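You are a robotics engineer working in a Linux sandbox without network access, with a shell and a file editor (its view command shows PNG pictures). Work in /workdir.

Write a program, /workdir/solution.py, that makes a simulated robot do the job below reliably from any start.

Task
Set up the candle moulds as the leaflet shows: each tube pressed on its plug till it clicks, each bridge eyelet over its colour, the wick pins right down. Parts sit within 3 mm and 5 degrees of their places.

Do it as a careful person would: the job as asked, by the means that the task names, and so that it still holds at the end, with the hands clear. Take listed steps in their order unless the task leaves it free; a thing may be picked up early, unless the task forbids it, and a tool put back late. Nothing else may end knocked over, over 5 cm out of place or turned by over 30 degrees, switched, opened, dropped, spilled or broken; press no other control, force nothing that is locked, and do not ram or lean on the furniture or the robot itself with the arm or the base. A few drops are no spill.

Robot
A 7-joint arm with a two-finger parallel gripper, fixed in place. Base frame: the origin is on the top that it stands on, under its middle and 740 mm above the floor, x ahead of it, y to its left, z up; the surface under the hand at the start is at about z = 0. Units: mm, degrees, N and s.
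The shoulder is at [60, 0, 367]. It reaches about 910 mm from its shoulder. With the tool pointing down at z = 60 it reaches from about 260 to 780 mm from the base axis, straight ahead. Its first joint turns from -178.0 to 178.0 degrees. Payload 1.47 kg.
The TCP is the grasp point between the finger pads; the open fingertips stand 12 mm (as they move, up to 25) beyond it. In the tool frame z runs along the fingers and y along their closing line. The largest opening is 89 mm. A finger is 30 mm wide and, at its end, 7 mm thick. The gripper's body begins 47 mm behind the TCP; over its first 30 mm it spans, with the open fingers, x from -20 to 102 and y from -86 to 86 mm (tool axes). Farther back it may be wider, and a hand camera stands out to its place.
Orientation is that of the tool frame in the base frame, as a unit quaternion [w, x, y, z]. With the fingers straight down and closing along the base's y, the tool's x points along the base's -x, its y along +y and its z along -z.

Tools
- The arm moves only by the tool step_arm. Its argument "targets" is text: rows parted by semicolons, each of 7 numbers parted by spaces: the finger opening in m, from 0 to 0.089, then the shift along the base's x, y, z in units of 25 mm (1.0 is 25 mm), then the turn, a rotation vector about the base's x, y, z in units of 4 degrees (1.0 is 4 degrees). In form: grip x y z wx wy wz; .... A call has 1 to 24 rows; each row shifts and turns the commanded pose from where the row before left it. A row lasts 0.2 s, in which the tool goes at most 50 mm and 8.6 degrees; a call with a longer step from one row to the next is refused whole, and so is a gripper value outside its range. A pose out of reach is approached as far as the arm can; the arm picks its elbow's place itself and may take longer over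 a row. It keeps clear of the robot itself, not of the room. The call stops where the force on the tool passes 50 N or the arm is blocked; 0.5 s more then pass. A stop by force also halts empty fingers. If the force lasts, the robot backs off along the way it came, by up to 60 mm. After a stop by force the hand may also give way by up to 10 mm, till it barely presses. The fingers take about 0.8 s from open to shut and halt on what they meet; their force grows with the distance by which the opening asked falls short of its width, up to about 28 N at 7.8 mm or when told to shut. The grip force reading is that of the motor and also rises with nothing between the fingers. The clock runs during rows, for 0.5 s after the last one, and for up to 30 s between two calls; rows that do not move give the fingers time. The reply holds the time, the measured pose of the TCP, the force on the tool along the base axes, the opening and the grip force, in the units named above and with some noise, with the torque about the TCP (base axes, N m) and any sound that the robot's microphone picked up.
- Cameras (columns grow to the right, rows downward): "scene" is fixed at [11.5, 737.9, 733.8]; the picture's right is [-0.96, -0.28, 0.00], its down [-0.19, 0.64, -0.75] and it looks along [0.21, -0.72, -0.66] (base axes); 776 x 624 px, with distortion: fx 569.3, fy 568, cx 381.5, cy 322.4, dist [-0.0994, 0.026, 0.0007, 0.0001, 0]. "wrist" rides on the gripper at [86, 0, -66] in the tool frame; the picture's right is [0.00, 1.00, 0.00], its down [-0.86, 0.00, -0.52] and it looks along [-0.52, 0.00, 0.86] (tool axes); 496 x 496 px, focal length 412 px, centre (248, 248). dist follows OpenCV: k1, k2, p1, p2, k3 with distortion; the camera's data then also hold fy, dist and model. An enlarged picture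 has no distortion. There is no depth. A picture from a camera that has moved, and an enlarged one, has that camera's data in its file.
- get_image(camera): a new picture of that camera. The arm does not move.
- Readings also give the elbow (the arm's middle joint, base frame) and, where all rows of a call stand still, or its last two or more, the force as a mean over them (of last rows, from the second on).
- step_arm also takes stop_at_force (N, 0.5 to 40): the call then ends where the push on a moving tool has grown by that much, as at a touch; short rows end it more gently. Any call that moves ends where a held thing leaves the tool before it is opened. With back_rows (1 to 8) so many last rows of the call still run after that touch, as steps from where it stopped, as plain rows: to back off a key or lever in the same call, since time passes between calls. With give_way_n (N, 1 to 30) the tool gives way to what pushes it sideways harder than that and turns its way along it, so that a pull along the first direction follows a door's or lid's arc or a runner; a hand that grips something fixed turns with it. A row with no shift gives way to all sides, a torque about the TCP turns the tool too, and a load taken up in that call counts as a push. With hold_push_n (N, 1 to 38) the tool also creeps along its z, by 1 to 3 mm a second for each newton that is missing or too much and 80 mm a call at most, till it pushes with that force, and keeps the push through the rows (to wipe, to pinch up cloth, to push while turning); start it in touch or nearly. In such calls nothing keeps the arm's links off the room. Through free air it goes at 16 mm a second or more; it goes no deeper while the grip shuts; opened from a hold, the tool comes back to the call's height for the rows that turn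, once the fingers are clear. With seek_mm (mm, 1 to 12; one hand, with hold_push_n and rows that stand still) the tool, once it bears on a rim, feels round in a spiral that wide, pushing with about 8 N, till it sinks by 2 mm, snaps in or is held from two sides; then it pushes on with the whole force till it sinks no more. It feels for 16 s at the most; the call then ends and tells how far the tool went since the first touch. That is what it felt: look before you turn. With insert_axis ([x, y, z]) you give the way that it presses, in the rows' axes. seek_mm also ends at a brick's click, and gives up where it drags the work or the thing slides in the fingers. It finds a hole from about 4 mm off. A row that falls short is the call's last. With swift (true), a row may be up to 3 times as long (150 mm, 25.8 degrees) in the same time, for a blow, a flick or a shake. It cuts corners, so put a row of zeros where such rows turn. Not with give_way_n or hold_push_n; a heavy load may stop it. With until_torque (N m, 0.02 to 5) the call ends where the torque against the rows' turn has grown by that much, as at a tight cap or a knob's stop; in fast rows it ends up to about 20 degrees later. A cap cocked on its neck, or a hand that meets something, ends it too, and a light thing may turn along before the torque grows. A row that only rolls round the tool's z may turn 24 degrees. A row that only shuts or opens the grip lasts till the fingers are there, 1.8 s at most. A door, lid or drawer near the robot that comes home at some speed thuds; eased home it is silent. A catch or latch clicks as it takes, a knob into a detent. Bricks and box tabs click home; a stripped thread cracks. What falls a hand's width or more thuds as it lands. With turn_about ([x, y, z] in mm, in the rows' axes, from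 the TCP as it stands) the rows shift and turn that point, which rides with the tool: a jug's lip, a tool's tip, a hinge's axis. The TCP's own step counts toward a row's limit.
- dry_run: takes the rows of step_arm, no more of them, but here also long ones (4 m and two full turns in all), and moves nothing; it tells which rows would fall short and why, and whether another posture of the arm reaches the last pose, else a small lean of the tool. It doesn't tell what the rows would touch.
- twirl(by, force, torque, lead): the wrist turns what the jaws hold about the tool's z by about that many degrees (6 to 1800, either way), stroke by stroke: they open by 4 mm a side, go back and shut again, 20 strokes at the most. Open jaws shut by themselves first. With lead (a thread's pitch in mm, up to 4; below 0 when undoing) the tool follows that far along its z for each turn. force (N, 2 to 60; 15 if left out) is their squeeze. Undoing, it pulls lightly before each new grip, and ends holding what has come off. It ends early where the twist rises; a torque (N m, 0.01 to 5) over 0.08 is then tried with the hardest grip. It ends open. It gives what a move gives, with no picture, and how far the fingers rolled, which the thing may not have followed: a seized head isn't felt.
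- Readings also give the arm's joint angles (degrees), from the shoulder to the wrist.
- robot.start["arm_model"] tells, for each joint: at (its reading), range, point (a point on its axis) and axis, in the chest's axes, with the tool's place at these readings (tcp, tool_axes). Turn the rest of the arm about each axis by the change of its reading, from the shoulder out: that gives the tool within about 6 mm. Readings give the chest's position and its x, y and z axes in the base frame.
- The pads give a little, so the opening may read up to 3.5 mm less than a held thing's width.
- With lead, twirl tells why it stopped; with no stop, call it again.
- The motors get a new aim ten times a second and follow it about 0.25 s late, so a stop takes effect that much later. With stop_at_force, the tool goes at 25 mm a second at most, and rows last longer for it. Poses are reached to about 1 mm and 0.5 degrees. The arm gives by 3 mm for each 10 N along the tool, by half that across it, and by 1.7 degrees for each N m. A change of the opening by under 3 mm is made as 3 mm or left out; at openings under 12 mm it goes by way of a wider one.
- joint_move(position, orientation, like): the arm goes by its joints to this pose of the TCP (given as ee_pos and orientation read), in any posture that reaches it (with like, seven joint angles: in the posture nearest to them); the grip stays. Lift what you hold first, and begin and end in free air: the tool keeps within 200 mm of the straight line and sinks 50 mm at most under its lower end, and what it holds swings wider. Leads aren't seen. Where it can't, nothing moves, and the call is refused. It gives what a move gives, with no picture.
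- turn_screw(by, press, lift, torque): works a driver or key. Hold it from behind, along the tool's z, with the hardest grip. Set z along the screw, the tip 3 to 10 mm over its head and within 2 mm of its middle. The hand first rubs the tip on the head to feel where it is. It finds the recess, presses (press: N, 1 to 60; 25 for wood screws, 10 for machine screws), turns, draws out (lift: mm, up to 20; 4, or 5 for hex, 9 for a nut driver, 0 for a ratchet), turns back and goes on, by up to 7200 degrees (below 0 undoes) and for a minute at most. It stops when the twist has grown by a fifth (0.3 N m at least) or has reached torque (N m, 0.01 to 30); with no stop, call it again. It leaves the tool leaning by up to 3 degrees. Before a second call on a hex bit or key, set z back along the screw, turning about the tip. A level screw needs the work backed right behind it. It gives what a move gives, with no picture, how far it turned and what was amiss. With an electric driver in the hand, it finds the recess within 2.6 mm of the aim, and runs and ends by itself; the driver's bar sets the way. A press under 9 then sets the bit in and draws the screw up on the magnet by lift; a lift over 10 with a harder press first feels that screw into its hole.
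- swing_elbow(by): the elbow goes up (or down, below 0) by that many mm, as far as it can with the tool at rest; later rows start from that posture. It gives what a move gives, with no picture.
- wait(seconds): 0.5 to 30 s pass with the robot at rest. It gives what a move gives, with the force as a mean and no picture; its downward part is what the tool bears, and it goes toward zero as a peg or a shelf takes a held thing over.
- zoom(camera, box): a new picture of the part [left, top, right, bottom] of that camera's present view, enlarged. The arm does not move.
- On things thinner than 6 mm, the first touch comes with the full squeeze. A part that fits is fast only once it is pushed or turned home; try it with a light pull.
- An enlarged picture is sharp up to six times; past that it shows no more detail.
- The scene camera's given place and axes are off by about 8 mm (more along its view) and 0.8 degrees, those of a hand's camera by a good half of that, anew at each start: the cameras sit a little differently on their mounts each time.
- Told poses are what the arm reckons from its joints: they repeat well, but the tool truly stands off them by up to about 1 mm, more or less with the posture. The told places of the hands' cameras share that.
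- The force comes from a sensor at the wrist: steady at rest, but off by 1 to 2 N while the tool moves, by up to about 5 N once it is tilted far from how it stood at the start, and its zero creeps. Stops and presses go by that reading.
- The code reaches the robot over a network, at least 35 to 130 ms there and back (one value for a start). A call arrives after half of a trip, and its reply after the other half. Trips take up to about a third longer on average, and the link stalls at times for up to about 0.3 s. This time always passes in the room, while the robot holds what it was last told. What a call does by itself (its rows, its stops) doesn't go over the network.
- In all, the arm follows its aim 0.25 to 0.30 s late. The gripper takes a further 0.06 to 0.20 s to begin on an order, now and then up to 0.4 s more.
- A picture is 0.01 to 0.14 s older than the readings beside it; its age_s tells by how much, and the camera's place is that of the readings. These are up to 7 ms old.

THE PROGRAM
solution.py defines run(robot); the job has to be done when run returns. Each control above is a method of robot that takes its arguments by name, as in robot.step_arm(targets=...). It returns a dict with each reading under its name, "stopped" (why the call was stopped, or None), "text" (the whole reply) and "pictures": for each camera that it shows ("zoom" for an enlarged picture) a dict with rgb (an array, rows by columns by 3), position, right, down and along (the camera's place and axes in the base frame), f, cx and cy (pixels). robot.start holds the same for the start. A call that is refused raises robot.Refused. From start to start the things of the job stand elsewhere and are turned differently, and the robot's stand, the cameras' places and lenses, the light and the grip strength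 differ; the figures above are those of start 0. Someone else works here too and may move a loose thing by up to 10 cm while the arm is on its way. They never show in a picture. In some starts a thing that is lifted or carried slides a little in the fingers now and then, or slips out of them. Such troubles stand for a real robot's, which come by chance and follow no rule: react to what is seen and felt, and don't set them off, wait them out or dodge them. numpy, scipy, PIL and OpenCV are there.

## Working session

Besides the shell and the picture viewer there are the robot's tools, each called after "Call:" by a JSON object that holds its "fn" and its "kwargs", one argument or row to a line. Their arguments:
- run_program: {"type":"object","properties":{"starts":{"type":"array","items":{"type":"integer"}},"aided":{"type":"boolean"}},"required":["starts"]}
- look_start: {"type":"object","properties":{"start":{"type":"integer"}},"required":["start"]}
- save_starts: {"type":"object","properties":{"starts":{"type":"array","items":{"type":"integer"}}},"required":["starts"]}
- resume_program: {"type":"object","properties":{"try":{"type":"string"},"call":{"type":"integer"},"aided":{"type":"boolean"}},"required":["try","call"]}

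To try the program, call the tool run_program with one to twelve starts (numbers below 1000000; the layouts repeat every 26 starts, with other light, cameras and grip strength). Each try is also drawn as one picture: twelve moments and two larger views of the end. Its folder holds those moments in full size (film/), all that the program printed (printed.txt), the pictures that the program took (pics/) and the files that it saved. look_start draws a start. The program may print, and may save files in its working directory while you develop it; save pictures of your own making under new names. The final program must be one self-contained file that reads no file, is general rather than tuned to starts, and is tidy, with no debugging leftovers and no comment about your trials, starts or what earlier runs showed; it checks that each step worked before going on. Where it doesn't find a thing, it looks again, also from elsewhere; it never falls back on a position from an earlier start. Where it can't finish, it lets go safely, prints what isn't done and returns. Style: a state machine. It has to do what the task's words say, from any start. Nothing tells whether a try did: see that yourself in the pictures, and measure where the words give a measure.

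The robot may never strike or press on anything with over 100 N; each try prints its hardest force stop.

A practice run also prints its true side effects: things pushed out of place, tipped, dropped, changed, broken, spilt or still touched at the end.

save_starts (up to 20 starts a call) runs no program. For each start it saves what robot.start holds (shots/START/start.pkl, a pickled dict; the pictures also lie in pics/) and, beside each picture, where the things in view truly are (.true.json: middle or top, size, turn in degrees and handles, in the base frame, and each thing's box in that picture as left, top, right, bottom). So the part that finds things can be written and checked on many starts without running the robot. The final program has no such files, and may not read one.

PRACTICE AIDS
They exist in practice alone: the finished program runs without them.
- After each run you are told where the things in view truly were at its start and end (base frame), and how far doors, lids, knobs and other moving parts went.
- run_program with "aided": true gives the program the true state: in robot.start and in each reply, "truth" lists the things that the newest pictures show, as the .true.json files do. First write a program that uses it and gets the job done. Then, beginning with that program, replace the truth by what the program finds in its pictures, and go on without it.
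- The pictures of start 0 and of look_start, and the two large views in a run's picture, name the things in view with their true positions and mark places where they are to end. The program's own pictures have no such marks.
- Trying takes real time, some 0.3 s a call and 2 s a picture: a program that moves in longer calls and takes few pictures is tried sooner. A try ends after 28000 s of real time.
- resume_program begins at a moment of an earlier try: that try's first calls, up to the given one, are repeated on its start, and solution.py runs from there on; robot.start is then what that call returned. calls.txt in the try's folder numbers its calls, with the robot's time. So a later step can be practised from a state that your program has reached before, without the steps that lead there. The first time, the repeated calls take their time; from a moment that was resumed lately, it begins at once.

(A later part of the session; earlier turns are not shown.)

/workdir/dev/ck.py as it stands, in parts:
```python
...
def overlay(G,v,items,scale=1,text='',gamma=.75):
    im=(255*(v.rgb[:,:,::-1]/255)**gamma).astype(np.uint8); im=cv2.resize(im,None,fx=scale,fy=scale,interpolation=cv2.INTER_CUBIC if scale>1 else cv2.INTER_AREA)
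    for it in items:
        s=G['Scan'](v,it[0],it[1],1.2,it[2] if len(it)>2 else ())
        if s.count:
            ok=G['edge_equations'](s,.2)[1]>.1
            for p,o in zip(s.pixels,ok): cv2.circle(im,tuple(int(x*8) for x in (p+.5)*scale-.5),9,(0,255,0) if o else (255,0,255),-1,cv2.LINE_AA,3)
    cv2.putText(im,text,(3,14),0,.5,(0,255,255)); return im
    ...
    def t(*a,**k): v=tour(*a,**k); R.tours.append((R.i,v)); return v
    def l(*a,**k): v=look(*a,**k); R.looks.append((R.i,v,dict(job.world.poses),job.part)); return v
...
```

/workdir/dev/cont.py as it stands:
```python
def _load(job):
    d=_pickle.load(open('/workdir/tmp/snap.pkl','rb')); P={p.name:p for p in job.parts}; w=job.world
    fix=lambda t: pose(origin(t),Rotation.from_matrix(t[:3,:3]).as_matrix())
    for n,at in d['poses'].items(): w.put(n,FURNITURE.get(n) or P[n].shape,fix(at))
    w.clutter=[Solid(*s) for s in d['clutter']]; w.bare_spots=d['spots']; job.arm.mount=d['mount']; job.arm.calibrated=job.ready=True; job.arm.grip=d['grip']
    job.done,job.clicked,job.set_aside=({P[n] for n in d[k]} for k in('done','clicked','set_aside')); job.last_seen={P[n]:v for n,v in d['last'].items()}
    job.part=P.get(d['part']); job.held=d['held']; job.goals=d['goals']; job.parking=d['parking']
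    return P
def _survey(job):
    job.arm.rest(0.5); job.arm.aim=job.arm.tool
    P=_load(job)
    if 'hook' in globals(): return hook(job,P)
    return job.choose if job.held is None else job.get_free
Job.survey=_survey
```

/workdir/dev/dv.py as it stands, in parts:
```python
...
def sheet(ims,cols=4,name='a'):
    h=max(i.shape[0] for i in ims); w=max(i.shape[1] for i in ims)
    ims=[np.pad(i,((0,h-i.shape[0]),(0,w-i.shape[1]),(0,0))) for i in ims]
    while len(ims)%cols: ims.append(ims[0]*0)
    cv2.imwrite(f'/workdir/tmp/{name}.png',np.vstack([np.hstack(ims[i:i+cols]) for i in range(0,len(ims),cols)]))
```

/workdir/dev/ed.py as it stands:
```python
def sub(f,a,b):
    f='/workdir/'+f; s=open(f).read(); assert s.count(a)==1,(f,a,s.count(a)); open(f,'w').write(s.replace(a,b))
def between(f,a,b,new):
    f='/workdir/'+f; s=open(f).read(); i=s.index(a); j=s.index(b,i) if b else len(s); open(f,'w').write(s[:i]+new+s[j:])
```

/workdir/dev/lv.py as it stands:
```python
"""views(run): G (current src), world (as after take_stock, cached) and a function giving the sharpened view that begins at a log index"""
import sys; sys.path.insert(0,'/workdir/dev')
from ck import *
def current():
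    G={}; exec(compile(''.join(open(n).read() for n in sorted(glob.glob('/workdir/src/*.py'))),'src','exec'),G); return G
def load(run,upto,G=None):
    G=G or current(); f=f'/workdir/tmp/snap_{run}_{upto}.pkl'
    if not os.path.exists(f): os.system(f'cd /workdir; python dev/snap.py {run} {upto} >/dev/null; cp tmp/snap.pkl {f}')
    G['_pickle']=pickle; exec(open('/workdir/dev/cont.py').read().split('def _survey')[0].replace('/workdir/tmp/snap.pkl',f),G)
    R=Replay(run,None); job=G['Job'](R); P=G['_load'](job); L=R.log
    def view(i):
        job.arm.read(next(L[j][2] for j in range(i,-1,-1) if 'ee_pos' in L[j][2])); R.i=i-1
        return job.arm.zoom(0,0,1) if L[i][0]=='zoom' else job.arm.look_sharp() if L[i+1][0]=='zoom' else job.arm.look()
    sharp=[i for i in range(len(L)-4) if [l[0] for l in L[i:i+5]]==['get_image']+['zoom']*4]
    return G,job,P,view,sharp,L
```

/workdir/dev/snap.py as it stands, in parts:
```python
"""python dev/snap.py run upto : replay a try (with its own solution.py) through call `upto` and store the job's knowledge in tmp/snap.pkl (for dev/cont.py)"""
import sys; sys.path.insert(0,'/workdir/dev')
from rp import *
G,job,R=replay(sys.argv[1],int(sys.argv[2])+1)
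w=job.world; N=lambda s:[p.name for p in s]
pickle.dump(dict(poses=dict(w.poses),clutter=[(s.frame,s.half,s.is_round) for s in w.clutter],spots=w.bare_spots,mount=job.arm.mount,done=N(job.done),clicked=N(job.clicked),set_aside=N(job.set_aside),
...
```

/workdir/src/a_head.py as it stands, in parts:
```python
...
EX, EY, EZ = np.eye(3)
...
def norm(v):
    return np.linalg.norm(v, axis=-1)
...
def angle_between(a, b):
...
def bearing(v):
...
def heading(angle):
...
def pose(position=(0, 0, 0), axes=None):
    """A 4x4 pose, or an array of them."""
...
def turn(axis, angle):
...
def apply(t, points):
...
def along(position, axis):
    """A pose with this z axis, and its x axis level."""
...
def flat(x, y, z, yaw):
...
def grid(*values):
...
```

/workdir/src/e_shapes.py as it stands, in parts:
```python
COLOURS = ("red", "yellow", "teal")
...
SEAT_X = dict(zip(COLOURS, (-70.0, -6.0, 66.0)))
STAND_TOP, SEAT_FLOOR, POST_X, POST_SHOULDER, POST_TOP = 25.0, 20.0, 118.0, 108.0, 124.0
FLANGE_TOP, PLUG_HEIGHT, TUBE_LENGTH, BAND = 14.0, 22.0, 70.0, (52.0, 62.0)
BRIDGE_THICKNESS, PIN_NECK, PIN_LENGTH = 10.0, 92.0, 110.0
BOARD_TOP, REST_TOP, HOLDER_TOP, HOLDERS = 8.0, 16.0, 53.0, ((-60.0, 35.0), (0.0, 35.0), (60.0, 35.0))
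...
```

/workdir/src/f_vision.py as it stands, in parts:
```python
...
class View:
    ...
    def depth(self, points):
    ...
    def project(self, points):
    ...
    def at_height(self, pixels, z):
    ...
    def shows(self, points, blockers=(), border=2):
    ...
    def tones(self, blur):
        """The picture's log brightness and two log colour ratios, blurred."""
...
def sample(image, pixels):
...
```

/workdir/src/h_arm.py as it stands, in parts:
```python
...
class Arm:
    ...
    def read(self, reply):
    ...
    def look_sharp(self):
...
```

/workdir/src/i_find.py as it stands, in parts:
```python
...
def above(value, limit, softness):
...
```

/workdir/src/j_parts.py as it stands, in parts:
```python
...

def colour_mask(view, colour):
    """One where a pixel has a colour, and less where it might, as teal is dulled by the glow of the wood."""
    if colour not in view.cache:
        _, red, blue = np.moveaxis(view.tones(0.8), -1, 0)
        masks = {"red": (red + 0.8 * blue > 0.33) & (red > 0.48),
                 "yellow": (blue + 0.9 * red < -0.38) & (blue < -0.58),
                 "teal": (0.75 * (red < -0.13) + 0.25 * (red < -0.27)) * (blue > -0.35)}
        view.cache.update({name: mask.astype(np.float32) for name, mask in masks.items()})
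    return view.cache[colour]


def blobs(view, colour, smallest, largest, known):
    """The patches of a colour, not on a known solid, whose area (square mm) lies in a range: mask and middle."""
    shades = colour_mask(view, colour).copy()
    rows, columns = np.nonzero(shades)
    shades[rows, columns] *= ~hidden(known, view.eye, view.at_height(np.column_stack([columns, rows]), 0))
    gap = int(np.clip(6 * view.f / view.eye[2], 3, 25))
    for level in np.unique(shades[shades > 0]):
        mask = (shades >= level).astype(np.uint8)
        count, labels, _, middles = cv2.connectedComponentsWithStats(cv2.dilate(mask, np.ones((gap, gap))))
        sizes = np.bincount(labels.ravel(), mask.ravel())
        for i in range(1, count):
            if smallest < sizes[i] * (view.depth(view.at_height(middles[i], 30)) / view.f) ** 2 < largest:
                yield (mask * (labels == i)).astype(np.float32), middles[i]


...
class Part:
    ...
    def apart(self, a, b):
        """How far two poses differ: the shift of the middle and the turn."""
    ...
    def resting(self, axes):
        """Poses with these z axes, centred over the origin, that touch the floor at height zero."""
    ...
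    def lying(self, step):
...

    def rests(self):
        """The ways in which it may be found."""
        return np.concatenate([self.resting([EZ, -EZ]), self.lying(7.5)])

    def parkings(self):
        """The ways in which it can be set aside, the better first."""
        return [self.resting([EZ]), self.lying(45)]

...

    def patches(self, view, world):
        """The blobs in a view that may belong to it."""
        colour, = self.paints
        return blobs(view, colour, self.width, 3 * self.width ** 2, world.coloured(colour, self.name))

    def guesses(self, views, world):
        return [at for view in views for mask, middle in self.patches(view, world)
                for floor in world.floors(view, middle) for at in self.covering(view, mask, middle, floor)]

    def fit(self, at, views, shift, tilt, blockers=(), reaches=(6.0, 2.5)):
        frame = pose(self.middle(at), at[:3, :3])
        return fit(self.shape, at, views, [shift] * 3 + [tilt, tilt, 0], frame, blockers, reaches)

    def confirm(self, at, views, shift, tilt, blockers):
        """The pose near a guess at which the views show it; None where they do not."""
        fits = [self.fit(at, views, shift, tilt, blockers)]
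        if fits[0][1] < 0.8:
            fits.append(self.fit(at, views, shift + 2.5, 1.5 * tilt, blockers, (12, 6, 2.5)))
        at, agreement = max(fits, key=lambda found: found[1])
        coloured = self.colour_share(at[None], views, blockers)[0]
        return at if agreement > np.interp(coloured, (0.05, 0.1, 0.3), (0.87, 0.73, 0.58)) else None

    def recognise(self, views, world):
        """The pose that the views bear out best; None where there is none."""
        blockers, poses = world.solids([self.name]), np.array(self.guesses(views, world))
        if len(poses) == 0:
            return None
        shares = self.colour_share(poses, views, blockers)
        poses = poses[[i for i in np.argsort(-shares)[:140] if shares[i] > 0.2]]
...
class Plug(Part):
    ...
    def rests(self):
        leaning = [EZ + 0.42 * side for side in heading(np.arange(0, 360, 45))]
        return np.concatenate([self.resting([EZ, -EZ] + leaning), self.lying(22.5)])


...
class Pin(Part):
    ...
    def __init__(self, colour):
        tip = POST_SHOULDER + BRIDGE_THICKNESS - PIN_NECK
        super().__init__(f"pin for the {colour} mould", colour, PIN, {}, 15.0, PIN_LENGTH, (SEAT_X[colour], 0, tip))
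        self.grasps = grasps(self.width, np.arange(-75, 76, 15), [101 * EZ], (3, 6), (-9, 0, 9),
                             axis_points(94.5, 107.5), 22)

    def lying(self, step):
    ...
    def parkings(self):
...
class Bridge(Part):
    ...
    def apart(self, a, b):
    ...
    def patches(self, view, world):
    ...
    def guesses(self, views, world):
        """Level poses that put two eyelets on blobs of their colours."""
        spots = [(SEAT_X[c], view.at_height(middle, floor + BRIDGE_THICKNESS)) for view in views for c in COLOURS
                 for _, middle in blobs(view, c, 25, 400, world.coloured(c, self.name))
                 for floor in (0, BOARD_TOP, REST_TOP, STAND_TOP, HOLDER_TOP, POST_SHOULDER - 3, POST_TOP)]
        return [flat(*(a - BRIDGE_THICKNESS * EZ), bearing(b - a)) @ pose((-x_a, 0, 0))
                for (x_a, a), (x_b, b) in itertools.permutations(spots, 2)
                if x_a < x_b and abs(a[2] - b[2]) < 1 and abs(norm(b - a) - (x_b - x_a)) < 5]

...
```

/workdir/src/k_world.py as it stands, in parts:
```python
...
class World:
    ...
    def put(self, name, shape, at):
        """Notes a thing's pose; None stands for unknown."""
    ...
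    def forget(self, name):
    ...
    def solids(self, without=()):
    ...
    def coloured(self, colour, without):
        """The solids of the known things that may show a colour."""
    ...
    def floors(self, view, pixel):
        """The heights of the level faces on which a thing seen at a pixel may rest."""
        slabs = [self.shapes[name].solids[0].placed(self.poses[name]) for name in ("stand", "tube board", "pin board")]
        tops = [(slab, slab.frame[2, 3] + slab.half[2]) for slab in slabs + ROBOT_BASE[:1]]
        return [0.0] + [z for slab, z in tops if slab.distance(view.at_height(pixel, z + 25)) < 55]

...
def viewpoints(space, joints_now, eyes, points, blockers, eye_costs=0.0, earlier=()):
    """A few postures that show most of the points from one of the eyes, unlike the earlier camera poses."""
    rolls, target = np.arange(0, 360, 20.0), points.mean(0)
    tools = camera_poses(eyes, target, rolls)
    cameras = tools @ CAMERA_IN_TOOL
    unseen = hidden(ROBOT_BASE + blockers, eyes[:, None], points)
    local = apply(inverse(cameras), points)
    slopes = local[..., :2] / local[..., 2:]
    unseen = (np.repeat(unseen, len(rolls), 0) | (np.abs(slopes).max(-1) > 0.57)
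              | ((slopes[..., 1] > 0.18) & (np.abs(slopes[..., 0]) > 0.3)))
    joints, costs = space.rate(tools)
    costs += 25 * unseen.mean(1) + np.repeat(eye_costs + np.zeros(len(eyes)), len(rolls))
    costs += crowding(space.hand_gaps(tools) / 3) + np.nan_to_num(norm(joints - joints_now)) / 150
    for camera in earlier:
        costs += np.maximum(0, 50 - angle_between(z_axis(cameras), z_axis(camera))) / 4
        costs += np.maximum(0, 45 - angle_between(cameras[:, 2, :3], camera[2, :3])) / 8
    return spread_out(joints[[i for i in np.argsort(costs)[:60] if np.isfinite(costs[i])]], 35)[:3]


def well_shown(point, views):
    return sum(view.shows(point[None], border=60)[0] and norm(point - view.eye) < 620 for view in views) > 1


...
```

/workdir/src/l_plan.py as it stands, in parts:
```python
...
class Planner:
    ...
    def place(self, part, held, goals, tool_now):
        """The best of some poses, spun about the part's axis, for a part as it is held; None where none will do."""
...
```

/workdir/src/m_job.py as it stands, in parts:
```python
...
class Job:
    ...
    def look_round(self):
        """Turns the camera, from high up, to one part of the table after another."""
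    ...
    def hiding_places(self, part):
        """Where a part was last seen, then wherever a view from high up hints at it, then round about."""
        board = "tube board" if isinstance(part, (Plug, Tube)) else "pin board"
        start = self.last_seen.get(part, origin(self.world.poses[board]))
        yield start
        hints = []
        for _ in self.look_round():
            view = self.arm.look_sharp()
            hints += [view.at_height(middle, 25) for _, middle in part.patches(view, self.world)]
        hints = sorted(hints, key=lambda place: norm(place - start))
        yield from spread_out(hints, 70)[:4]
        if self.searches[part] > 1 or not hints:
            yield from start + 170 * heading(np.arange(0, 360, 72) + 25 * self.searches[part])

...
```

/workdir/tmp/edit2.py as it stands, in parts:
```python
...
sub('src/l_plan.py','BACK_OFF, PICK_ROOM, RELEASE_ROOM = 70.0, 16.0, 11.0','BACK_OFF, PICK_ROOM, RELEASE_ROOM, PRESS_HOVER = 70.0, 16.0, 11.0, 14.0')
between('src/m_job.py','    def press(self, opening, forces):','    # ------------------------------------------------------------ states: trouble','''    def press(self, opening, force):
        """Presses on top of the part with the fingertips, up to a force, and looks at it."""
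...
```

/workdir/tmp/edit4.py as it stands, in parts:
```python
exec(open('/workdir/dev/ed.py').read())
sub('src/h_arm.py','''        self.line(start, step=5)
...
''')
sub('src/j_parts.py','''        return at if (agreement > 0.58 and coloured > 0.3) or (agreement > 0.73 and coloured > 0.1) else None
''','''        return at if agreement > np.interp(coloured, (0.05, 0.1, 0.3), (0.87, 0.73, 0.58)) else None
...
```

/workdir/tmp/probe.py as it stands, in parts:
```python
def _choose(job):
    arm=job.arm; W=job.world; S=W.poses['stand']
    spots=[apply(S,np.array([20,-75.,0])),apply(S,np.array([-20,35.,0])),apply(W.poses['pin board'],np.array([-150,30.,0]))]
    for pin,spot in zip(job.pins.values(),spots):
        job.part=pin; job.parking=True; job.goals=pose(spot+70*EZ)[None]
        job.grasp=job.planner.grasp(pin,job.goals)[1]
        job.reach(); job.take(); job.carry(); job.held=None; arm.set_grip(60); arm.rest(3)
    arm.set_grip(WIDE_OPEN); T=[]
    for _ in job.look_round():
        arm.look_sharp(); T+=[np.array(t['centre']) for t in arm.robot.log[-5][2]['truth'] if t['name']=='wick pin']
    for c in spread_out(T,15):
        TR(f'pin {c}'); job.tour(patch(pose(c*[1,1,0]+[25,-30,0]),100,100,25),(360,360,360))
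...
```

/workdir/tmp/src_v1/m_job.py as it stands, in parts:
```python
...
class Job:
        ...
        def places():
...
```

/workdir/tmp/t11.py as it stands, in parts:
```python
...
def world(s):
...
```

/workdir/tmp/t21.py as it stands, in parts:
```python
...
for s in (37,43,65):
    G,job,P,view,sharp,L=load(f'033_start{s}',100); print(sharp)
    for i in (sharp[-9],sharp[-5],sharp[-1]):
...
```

View /workdir/tmp/a.png

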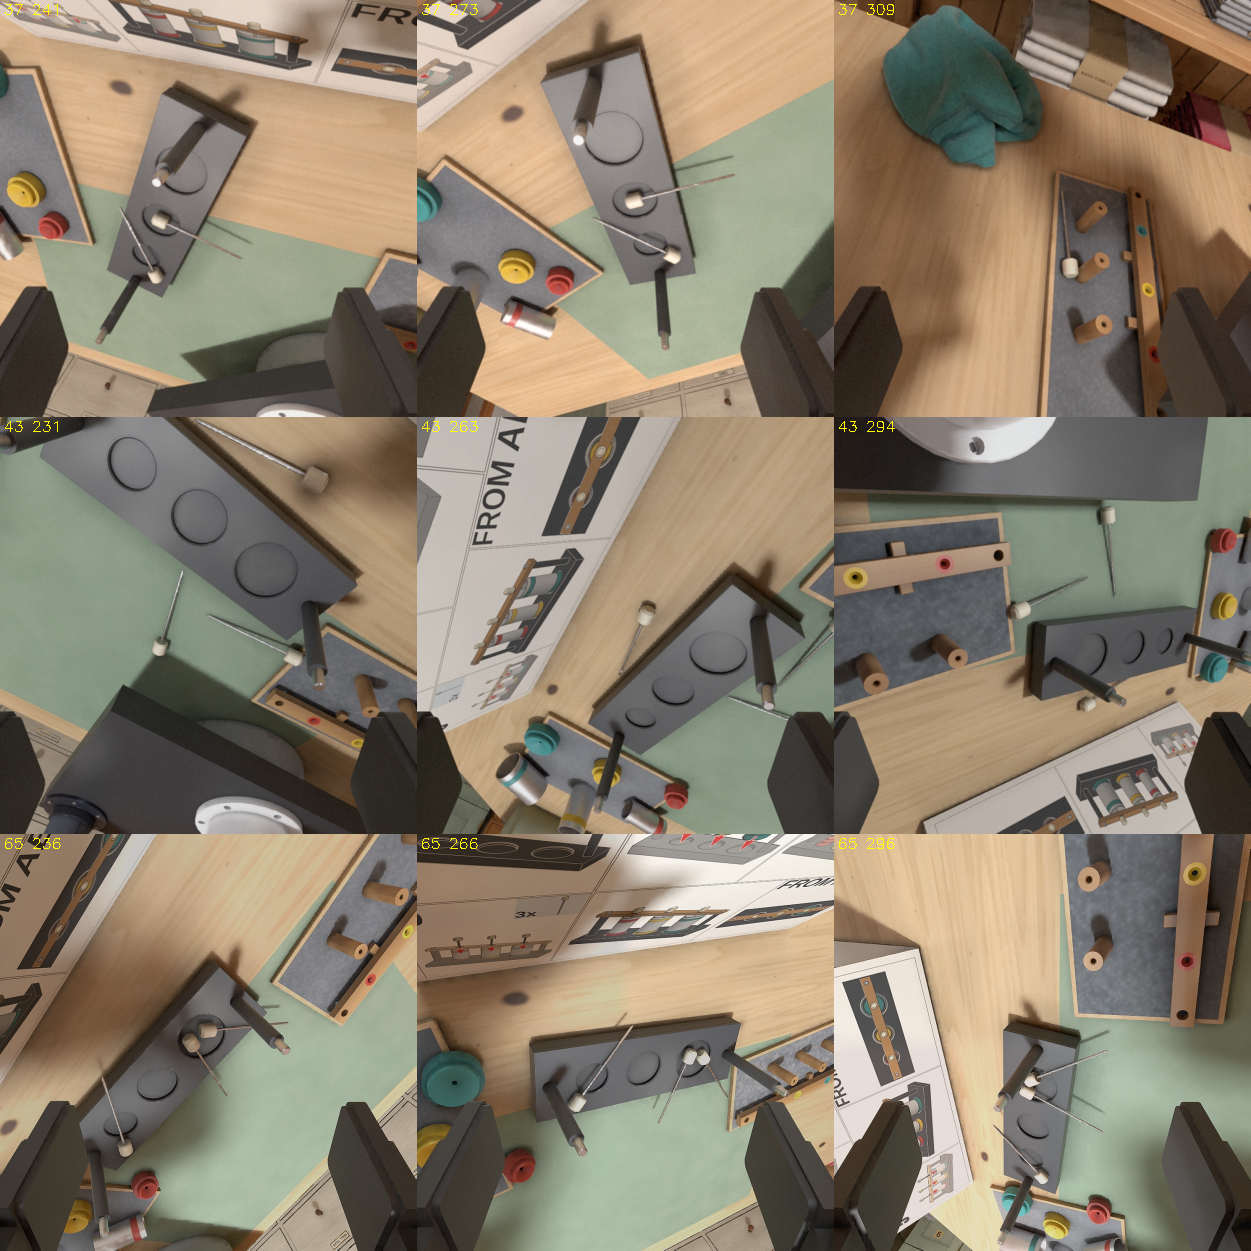

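```bash
cd /workdir
cat > tmp/edit5.py <<'E'
exec(open('/workdir/dev/ed.py').read())
between('src/j_parts.py','def colour_mask(','def blobs(','''def standing_out(view, size):
    """How much lighter each pixel's red, green and blue are than is usual in a square of a size (mm) round it."""
    half = int(np.clip(size / 2 * view.f / view.depth(view.at_height(view.middle, 20)), 1, 60))
    usual = cv2.medianBlur(view.rgb.astype(np.uint8), 2 * half + 1).astype(np.float32)
    return np.log((cv2.GaussianBlur(view.rgb, (0, 0), 0.8) + 8) / (usual + 8))


def colour_mask(view, colour):
    """One where a pixel has a colour, and less where it might, as teal is dulled by the glow of the wood."""
    if colour not in view.cache:
        _, red, blue = np.moveaxis(view.tones(0.8), -1, 0)
        if colour == "red":
            mask = (red + 0.8 * blue > 0.33) & (red > 0.48)
        elif colour == "yellow":
            mask = (blue + 0.9 * red < -0.38) & (blue < -0.58)
        elif colour == "teal":
            mask = (0.75 * (red < -0.13) + 0.25 * (red < -0.27)) * (blue > -0.35)
        elif colour == "cream":
            mask = (standing_out(view, 45)[..., ::2].max(-1) > 0.1) & (red > 0) & (red < 0.27) & (blue > -0.36)
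            mask = cv2.morphologyEx(mask.astype(np.uint8), cv2.MORPH_OPEN, square(view, 4.5))
        else:
            mask = above(np.abs(standing_out(view, 11)).max(-1), 0.1, 0.05)
        view.cache[colour] = mask.astype(np.float32)
    return view.cache[colour]


def square(view, size):
    """A square of about a size (mm) on the table, in pixels."""
    return np.ones([int(np.clip(size * view.f / view.eye[2], 3, 25))] * 2)


''')
sub('src/j_parts.py','''    gap = int(np.clip(6 * view.f / view.eye[2], 3, 25))
''','')
sub('src/j_parts.py','cv2.dilate(mask, np.ones((gap, gap)))','cv2.dilate(mask, square(view, 6))')
sub('src/j_parts.py','''    def rests(self):
        """The ways in which it may be found."""
        return np.concatenate([self.resting([EZ, -EZ]), self.lying(7.5)])
''','''    def leaning(self, slopes, step):
        return self.resting([EZ + slope * side for slope in slopes for side in heading(np.arange(0, 360, step))])

    def rests(self):
        """The ways in which it may be found."""
        return np.concatenate([self.resting([EZ, -EZ]), self.lying(7.5), self.leaning((0.17, 0.36), 30)])
''')
sub('src/j_parts.py','''        leaning = [EZ + 0.42 * side for side in heading(np.arange(0, 360, 45))]
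        return np.concatenate([self.resting([EZ, -EZ] + leaning), self.lying(22.5)])
''','''        return np.concatenate([self.resting([EZ, -EZ]), self.lying(22.5), self.leaning([0.42], 45)])
''')
sub('src/j_parts.py','''    def guesses(self, views, world):
        return [at for view in views for mask''','''    def hints(self, view, world):
        """Places at which a view from afar may show it."""
        return [view.at_height(middle, 25) for _, middle in self.patches(view, world)]

    def guesses(self, views, world):
        return [at for view in views for mask''')
sub('src/j_parts.py','''    def guesses(self, views, world):
        return []

''','''    def patches(self, view, world):
        return blobs(view, "cream", 40, 800, world.coloured("pin", self.name))

    def with_shaft(self, heads, views, dips):
        """The pose, with the head at one of some places, whose shaft lies best on a thin line; None without one."""
        side, dip = grid(np.arange(0, 360, 2), dips)
        ways = heading(side) * np.cos(np.radians(dip))[:, None] - np.sin(np.radians(dip))[:, None] * EZ
        points = heads[:, None, None] + ways[:, None] * np.arange(16, 98, 6)[:, None]
        thin = sum(sample(colour_mask(view, "steel"), view.project(points)).mean(-1) for view in views) / len(views)
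        head, way = np.unravel_index(thin.argmax(), thin.shape)
        return along(heads[head] + PIN_HEAD * ways[way], -ways[way]) if thin.max() > 0.3 + 0.4 / len(views) else None

    def hints(self, view, world):
        return [place for place in super().hints(view, world) if self.with_shaft(place[None], [view], [4]) is not None]

    def guesses(self, views, world):
        """In the holders, in the eyelets, and wherever two views show a head with a shaft."""
        found = [world.poses["pin board"] @ pose((x, y, BOARD_TOP)) for x, y in HOLDERS]
        found.append(world.poses["stand"] @ self.home)
        for view in views:
            for _, middle in self.patches(view, world):
                heads = view.at_height(middle, np.arange(6, 135, 3))
                votes = sum(sample(colour_mask(other, "cream"), other.project(heads)) for other in views)
                if votes.max() > 1.5:
                    found.append(self.with_shaft(heads[votes > votes.max() - 0.5], views, np.arange(-20, 60, 4)))
        return [at for at in found if at is not None]

''')
sub('src/j_parts.py','[101 * EZ]','[PIN_HEAD * EZ]')
sub('src/e_shapes.py','BRIDGE_THICKNESS, PIN_NECK, PIN_LENGTH = 10.0, 92.0, 110.0','BRIDGE_THICKNESS, PIN_NECK, PIN_HEAD, PIN_LENGTH = 10.0, 92.0, 101.0, 110.0')
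between('src/j_parts.py','''        """Level poses that put two eyelets''','''    def fit(self, at, views, shift, tilt, blockers=(), reaches=(6.0, 2.5)):
        frame = pose(self.middle(at), at[:3, :3])
        return fit(self.shape, at, views, [shift] * 3 + [tilt, tilt / 4''','''        """Poses, level from side to side, that put two eyelets on blobs of their colours."""
        found, heights = [], np.arange(BRIDGE_THICKNESS, POST_TOP + 14, 4)
        for view in views:
            rays = [(SEAT_X[c], view.at_height(middle, heights)) for c in COLOURS
                    for _, middle in blobs(view, c, 25, 400, world.coloured(c, self.name))]
            for (x_a, a), (x_b, b) in itertools.combinations(rays, 2):
                spans = b - a[:, None]
                fitting = (np.abs(norm(spans) - (x_b - x_a)) < 2.5) & (np.abs(spans[..., 2]) < 0.5 * (x_b - x_a))
                for i, j in np.argwhere(fitting):
                    slope = turn(EY, angle_between(spans[i, j], EZ) - 90)
                    found.append(flat(*a[i], bearing(spans[i, j])) @ slope @ pose((-x_a, 0, -BRIDGE_THICKNESS)))
        return found

''')
sub('src/k_world.py','''        return [0.0] + [z for slab, z in tops if''','''        tops.append((slabs[0], SEAT_FLOOR + FLANGE_TOP))
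        return [0.0] + [z for slab, z in tops if''')
sub('src/m_job.py','''        hints = []
        for _ in self.look_round():
            view = self.arm.look_sharp()
            hints += [view.at_height(middle, 25) for _, middle in part.patches(view, self.world)]
        hints = sorted(hints, key=lambda place: norm(place - start))
''','''        hints = [place for _ in self.look_round() for place in part.hints(self.arm.look_sharp(), self.world)]
        hints.sort(key=lambda place: norm(place - start))
''')
E
python tmp/edit5.py
cat > tmp/t22.py <<'E'
import sys,time; sys.path.insert(0,'/workdir/dev')
from lv import *
for s in map(int,sys.argv[1:]):
    G,job,P,view,sharp,L=load(f'033_start{s}',100); W=job.world; norm=G['norm']
    T=np.array(G['spread_out']([np.array(t['centre']) for l in L[sharp[-14]:] for t in l[2].get('truth',[]) if t['name']=='wick pin'],5))
    _fit=G['fit']; F=[]
    def fit(*a,**k): r=_fit(*a,**k); F.append(r); return r
    G['fit']=fit
    pins=list(job.pins.values())
    for p in pins: W.forget(p.name)
    t0=time.time()
    print(s,'hints',[[round(norm(T[:,:2]-h[:2]).min()) for h in pins[0].hints(view(i),W)] for i in sharp[-14:-9]],round(time.time()-t0))
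    for k in (9,6,3):
        V=[view(i) for i in sharp[-k:][:3]]; o=''; t0=time.time()
        for p in pins: W.forget(p.name)
        for p in pins:
            F.clear(); at=p.recognise(V,W)
            bad=max([a for x,a in F if norm(T-p.middle(x)).min()>8],default=0); good=max([a for x,a in F if norm(T-p.middle(x)).min()<=8],default=0)
            o+=f' | {good:.2f}/{bad:.2f} '+('NONE' if at is None else f'e{norm(T-p.middle(at)).min():.1f} #{norm(T-p.middle(at)).argmin()}')
            if at is not None: W.put(p.name,p.shape,at)
        print(o,[int(G['well_shown'](t,V)) for t in T],round(time.time()-t0))
E
python tmp/t22.py 37 43 65
```

```text
37 hints [[862, 562, 1279, 641, 854, 615, 934, 885, 710, 796], [630, 394, 38, 46, 384, 5], [66, 20, 45, 51, 461], [527, 459, 60, 706, 21, 44, 21, 51, 176, 872, 524], [243, 1295, 1284, 228, 1226, 1337, 232, 467]] 2
 | 0.81/0.39 e1.3 #1 | 0.81/0.39 e1.3 #0 | 0.00/0.39 NONE [1, 1, 0] 9
 | 0.74/0.43 e1.4 #1 | 0.74/0.43 e1.1 #0 | 0.00/0.43 NONE [1, 1, 0] 9
 | 0.00/0.00 NONE | 0.00/0.00 NONE | 0.00/0.00 NONE [0, 0, 1] 3
43 hints [[48, 302, 45, 43, 41, 1101, 1344, 349, 201, 409, 367, 1392], [271, 318, 49, 495, 531, 540, 354, 92, 253, 522, 45, 590, 39], [586, 560, 93, 47, 197], [853, 773, 784, 871, 750, 954, 55, 327, 502, 790, 760, 802, 790], [778, 1196, 536, 1221, 526, 795, 660, 763, 911, 840, 695, 861, 743, 794, 718, 809, 736, 768, 518, 794, 889, 951, 711, 666]] 2
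 | 0.73/0.91 e3.6 #1 | 0.73/0.91 e1.2 #2 | 0.73/0.91 e2.2 #0 [1, 1, 1] 7
 | 0.77/0.63 e1.7 #1 | 0.00/0.63 e24.2 #1 | 0.00/0.68 e25.9 #1 [1, 1, 1] 8
 | 0.69/0.42 e1.7 #2 | 0.63/0.42 e2.5 #1 | 0.59/0.48 e2.5 #0 [1, 1, 1] 9
65 hints [[227, 374, 181, 477, 49, 53, 47, 174, 204, 227, 356, 492, 740, 498, 523, 941, 559, 1036, 700, 716, 1660, 1464, 765, 1725], [424, 223, 305, 315, 55, 332, 450, 487], [486, 438, 292, 194, 535], [929, 1036, 498, 469, 248, 550, 245, 1170, 266, 1229], [969, 1246, 1262, 1296, 534, 505, 549, 1348, 422, 465, 1414, 1583, 1281, 774, 777, 1248, 888, 1688, 821]] 2
 | 0.80/0.67 e2.3 #0 | 0.84/0.67 e0.9 #2 | 0.76/0.67 e1.9 #1 [1, 1, 1] 10
 | 0.78/0.52 e0.8 #1 | 0.78/0.52 e1.5 #0 | 0.77/0.52 e1.5 #2 [1, 1, 1] 9
 | 0.84/0.72 e1.2 #0 | 0.83/0.65 e1.1 #2 | 0.83/0.65 e0.9 #1 [1, 0, 1] 8
```

```bash
cd /workdir; cat > tmp/t23.py <<'E'
import sys,time; sys.path.insert(0,'/workdir/dev')
from lv import *
ims=[]
def crop(im,v,p,r=130):
    x,y=v.project(p).astype(int); im=np.pad(im,((r,r),(r,r),(0,0))); return im[max(y,0):max(y,0)+2*r,max(x,0):max(x,0)+2*r]
G,job,P,view,sharp,L=load('033_start37',100); p=np.array([61,-286,13.])
for i in sharp[-3:]:
    v=view(i); im=overlay(G,v,[]); ims.append(crop(im,v,p))
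    m=np.dstack([G['colour_mask'](v,'cream'),G['colour_mask'](v,'steel'),0*im[...,0]])*255; ims.append(crop(m.astype(np.uint8),v,p))
for s,ks in ((43,(9,6)),(65,(9,3))):
  G,job,P,view,sharp,L=load(f'033_start{s}',100); W=job.world; norm=G['norm']
  T=np.array(G['spread_out']([np.array(t['centre']) for l in L[sharp[-14]:] for t in l[2].get('truth',[]) if t['name']=='wick pin'],5))
  _fit=G['fit']; F=[]
  def fit(*a,**k): r=_fit(*a,**k); F.append(r); return r
  G['fit']=fit; pins=list(job.pins.values())
  for p in pins: W.forget(p.name)
  for k in ks:
    V=[view(i) for i in sharp[-k:][:3]]; F.clear(); p.recognise(V,W)
    a,x=max([(a,x) for x,a in F if norm(T-p.middle(x)).min()>8],key=lambda e:e[0]); print(a,p.middle(x),x[:3,2])
    for v in V: ims.append(crop(overlay(G,v,[(p.shape,x,W.solids())]),v,p.middle(x)))
sheet([cv2.resize(i,(220,220)) for i in ims if i.size],6)
E
python tmp/t23.py
```

```text
0.9090909090909091 [ 114.6  -106.68   51.29] [-0.12 -0.99 -0.09]
0.6253602305475504 [357.32 244.81   0.27] [-0.07 -1.    0.01]
0.6700507614213198 [ 425.93 -328.76  134.05] [ 0.58  0.79 -0.2 ]
0.72 [ 303.81 -413.54   17.26] [ 0.89 -0.38 -0.25]
```

View /workdir/tmp/a.png

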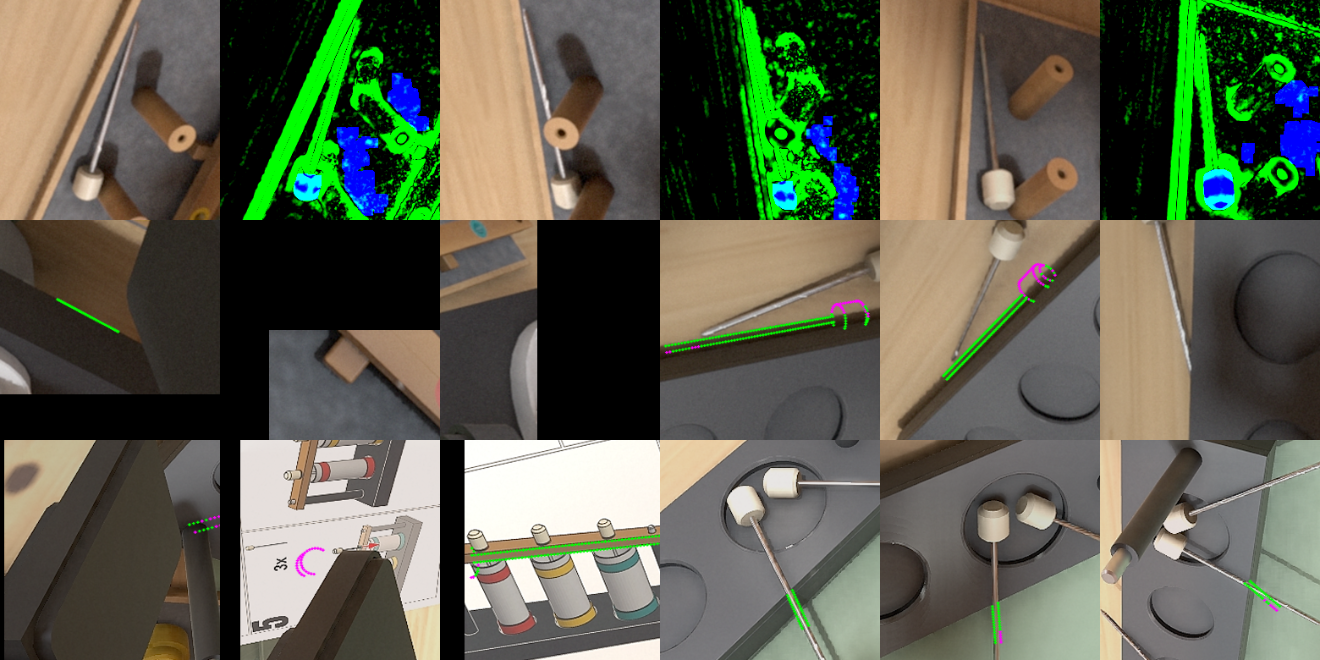

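```bash
cd /workdir; cat > tmp/edit6.py <<'E'
exec(open('/workdir/dev/ed.py').read())
sub('src/j_parts.py','(standing_out(view, 45)[..., ::2].max(-1) > 0.1) & (red > 0)','(standing_out(view, 45)[..., 1] > 0.06) & (red > 0)')
sub('src/j_parts.py','square(view, 4.5)','square(view, 5)')
between('src/j_parts.py','    def with_shaft(','    def parkings(self):\n        return [self.lying(45)]','''    def head_votes(self, heads, views, world):
        """In how many views there is a light spot at each of some places."""
        return sum(sample(colour_mask(view, "cream"), view.project(heads)) * view.shows(heads, world.solids([self.name]))
                   for view in views)

    def with_shaft(self, heads, views, dips):
        """Poses, with the head at one of some places, whose shafts lie on thin lines."""
        side, dip = grid(np.arange(0, 360, 2), dips)
        ways = heading(side) * np.cos(np.radians(dip))[:, None] - np.sin(np.radians(dip))[:, None] * EZ
        points = heads[:, None, None] + ways[:, None] * np.arange(16, 98, 6)[:, None]
        thin = sum(sample(colour_mask(view, "steel"), view.project(points)).mean(-1) for view in views) / len(views)
        best = np.column_stack(np.unravel_index(np.argsort(-thin, axis=None)[:25], thin.shape))
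        return [along(heads[head] + PIN_HEAD * ways[way], -ways[way]) for head, way in best
                if thin[head, way] > thin.mean() + 0.2 + 0.3 / len(views)]

    def hints(self, view, world):
        return [place for place in super().hints(view, world) if self.with_shaft(place[None], [view], [4])]

    def guesses(self, views, world):
        """Poses at which two views show a head with a shaft."""
        found = []
        for view in views:
            for _, middle in self.patches(view, world):
                heads = view.at_height(middle, np.arange(6, 135, 3))
                votes = self.head_votes(heads, views, world)
                if votes.max() > 1.5:
                    found += self.with_shaft(heads[votes > votes.max() - 0.5], views, np.arange(-20, 60, 4))
        return found

    def recognise(self, views, world):
        """Looks into its eyelet and the holders first."""
        holders = [world.poses["pin board"] @ pose((x, y, BOARD_TOP)) for x, y in HOLDERS]
        for place in [world.poses["stand"] @ self.home, *holders]:
            if well_shown(apply(place, PIN_HEAD * EZ), views, world.solids([self.name])):
                at = self.confirm(place, views, 1.5, 2, world.solids([self.name]))
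                if at is not None and (self.apart(at, place) < (6, 5)).all():
                    return at
        at = super().recognise(views, world)
        return at if at is not None and self.head_votes(apply(at, [PIN_HEAD * EZ]), views, world)[0] > 1.5 else None

''')
sub('src/k_world.py','''def well_shown(point, views):
    return sum(view.shows(point[None], border=60)[0] and''','''def well_shown(point, views, blockers=()):
    return sum(view.shows(point[None], blockers, 60)[0] and''')
E
python tmp/edit6.py; python tmp/t22.py 37 43 65
```

```text
37 hints [[488, 863, 554, 388, 630, 1105, 714], [467, 458, 634, 45, 386, 17, 1], [266, 236, 223, 184, 44, 51, 460, 124], [526, 460, 443, 419, 404, 163, 222, 126, 192, 157, 91, 706, 20, 43, 21, 51, 202, 176], [243, 137, 1290, 1281, 221, 233, 248, 1217, 351, 480, 1331, 232, 204]] 3
 | 0.00/0.41 NONE | 0.00/0.41 NONE | 0.00/0.41 NONE [1, 1, 0] 14
 | 0.74/0.44 e1.4 #1 | 0.74/0.44 e1.1 #0 | 0.00/0.37 NONE [1, 1, 0] 13
 | 0.00/0.43 NONE | 0.00/0.43 NONE | 0.00/0.43 NONE [0, 0, 1] 11
43 hints [[547, 525, 559, 492, 191, 48, 302, 45, 43, 41, 346, 367, 1388], [276, 318, 190, 497, 49, 529, 358, 540, 115, 94, 305, 249, 520, 45, 309, 40, 374, 692], [586, 584, 459, 474, 346, 327, 118, 94, 46, 290, 195], [711, 644, 367, 780, 343, 952, 498, 816, 708], [779, 1197, 762, 705, 862, 334, 848, 949, 719, 668, 755, 498]] 2
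 | 0.72/0.27 e4.2 #1 | 0.72/0.58 e2.6 #2 | 0.72/0.58 e2.2 #0 [1, 1, 1] 13
 | 0.00/0.46 NONE | 0.00/0.46 NONE | 0.00/0.46 NONE [1, 1, 1] 13
 | 0.71/0.50 e0.4 #0 | 0.65/0.43 e1.8 #1 | 0.00/0.43 NONE [1, 1, 1] 14
65 hints [[232, 182, 56, 49, 53, 133, 48, 344, 144, 251, 264, 173, 227, 302, 622, 486, 742, 927, 601, 1035, 647, 696, 1669, 1473, 772], [429, 242, 306, 232, 134, 45, 149, 49, 315, 56, 172, 260, 316, 375, 452, 245, 426, 480], [478, 400, 548, 137, 98, 151, 505, 535], [924, 278, 394, 468, 409, 246, 542, 273, 414, 1163, 265, 1228], [962, 1129, 1244, 1245, 529, 532, 447, 420, 604, 1268, 1219, 1276, 372, 777, 888, 1678, 821]] 2
 | 0.76/0.58 e2.0 #1 | 0.00/0.44 NONE | 0.00/0.44 NONE [1, 1, 1] 12
 | 0.00/0.45 NONE | 0.00/0.45 NONE | 0.00/0.45 NONE [1, 1, 1] 12
 | 0.84/0.56 e1.2 #0 | 0.81/0.57 e0.9 #2 | 0.00/0.47 NONE [1, 0, 1] 11
```

```bash
cd /workdir; cat > tmp/t24.py <<'E'
import sys,time; sys.path.insert(0,'/workdir/dev')
from lv import *
ims=[]
for s,ks in ((37,(-9,-3)),(43,(-6,-14)),(65,(-6,-13))):
  G,job,P,view,sharp,L=load(f'033_start{s}',100)
  for k in ks:
    v=view(sharp[k]); im=overlay(G,v,[]); m=G['colour_mask'](v,'cream')>0; im[m]=im[m]*0.4+np.array([255,0,0])*.6
    ims.append(cv2.resize(im,(400,400),interpolation=cv2.INTER_AREA))
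sheet(ims,3)
E
python tmp/t24.py
```

```text
(no output)
```

View /workdir/tmp/a.png

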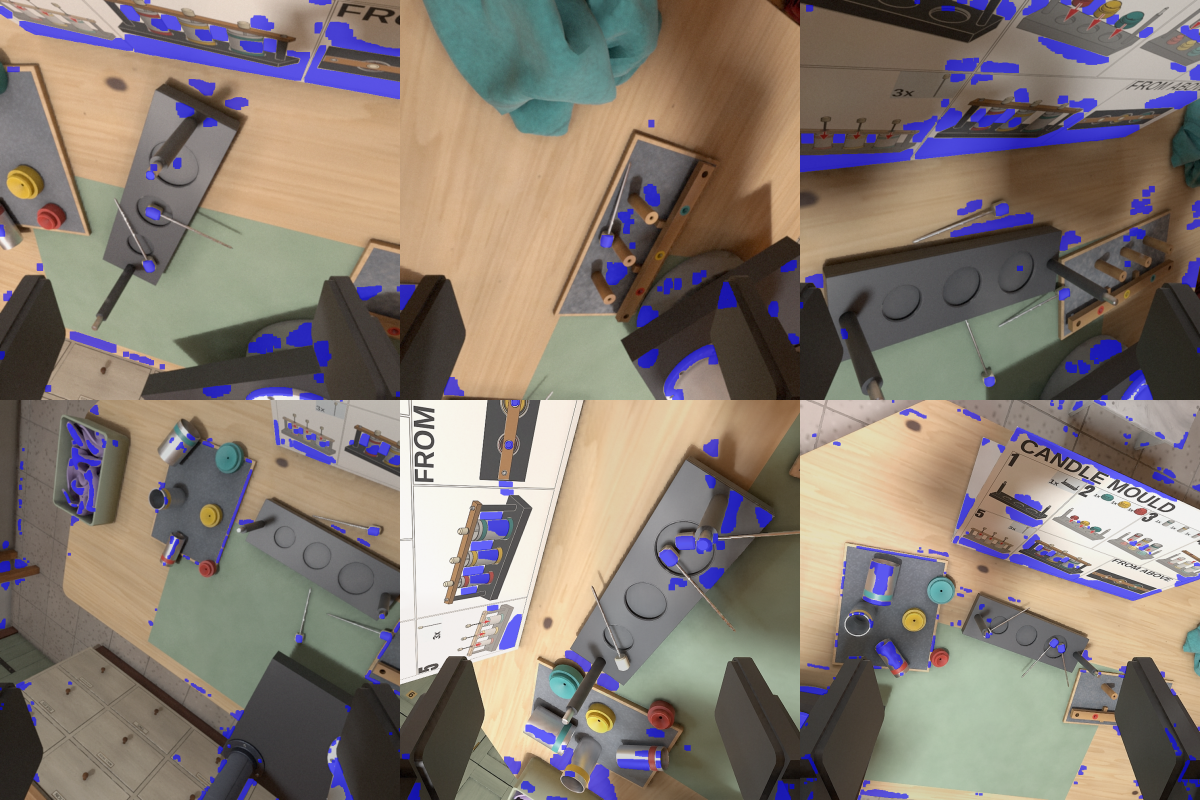

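```bash
cd /workdir && ls && wc -l src/*.py; nproc; free -m
```

```text
dev
pics
runs
shots
solution.py
src
start0
tmp
   133 src/a_head.py
    79 src/b_kin.py
    44 src/c_body.py
   116 src/d_solids.py
    69 src/e_shapes.py
   249 src/f_vision.py
   116 src/g_space.py
   156 src/h_arm.py
   137 src/i_find.py
   343 src/j_parts.py
   106 src/k_world.py
   115 src/l_plan.py
   544 src/m_job.py
  2207 total
2
               total        used        free      shared  buff/cache   available
Mem:            3984         317        3432          13         456        3666
Swap:              0           0           0
```

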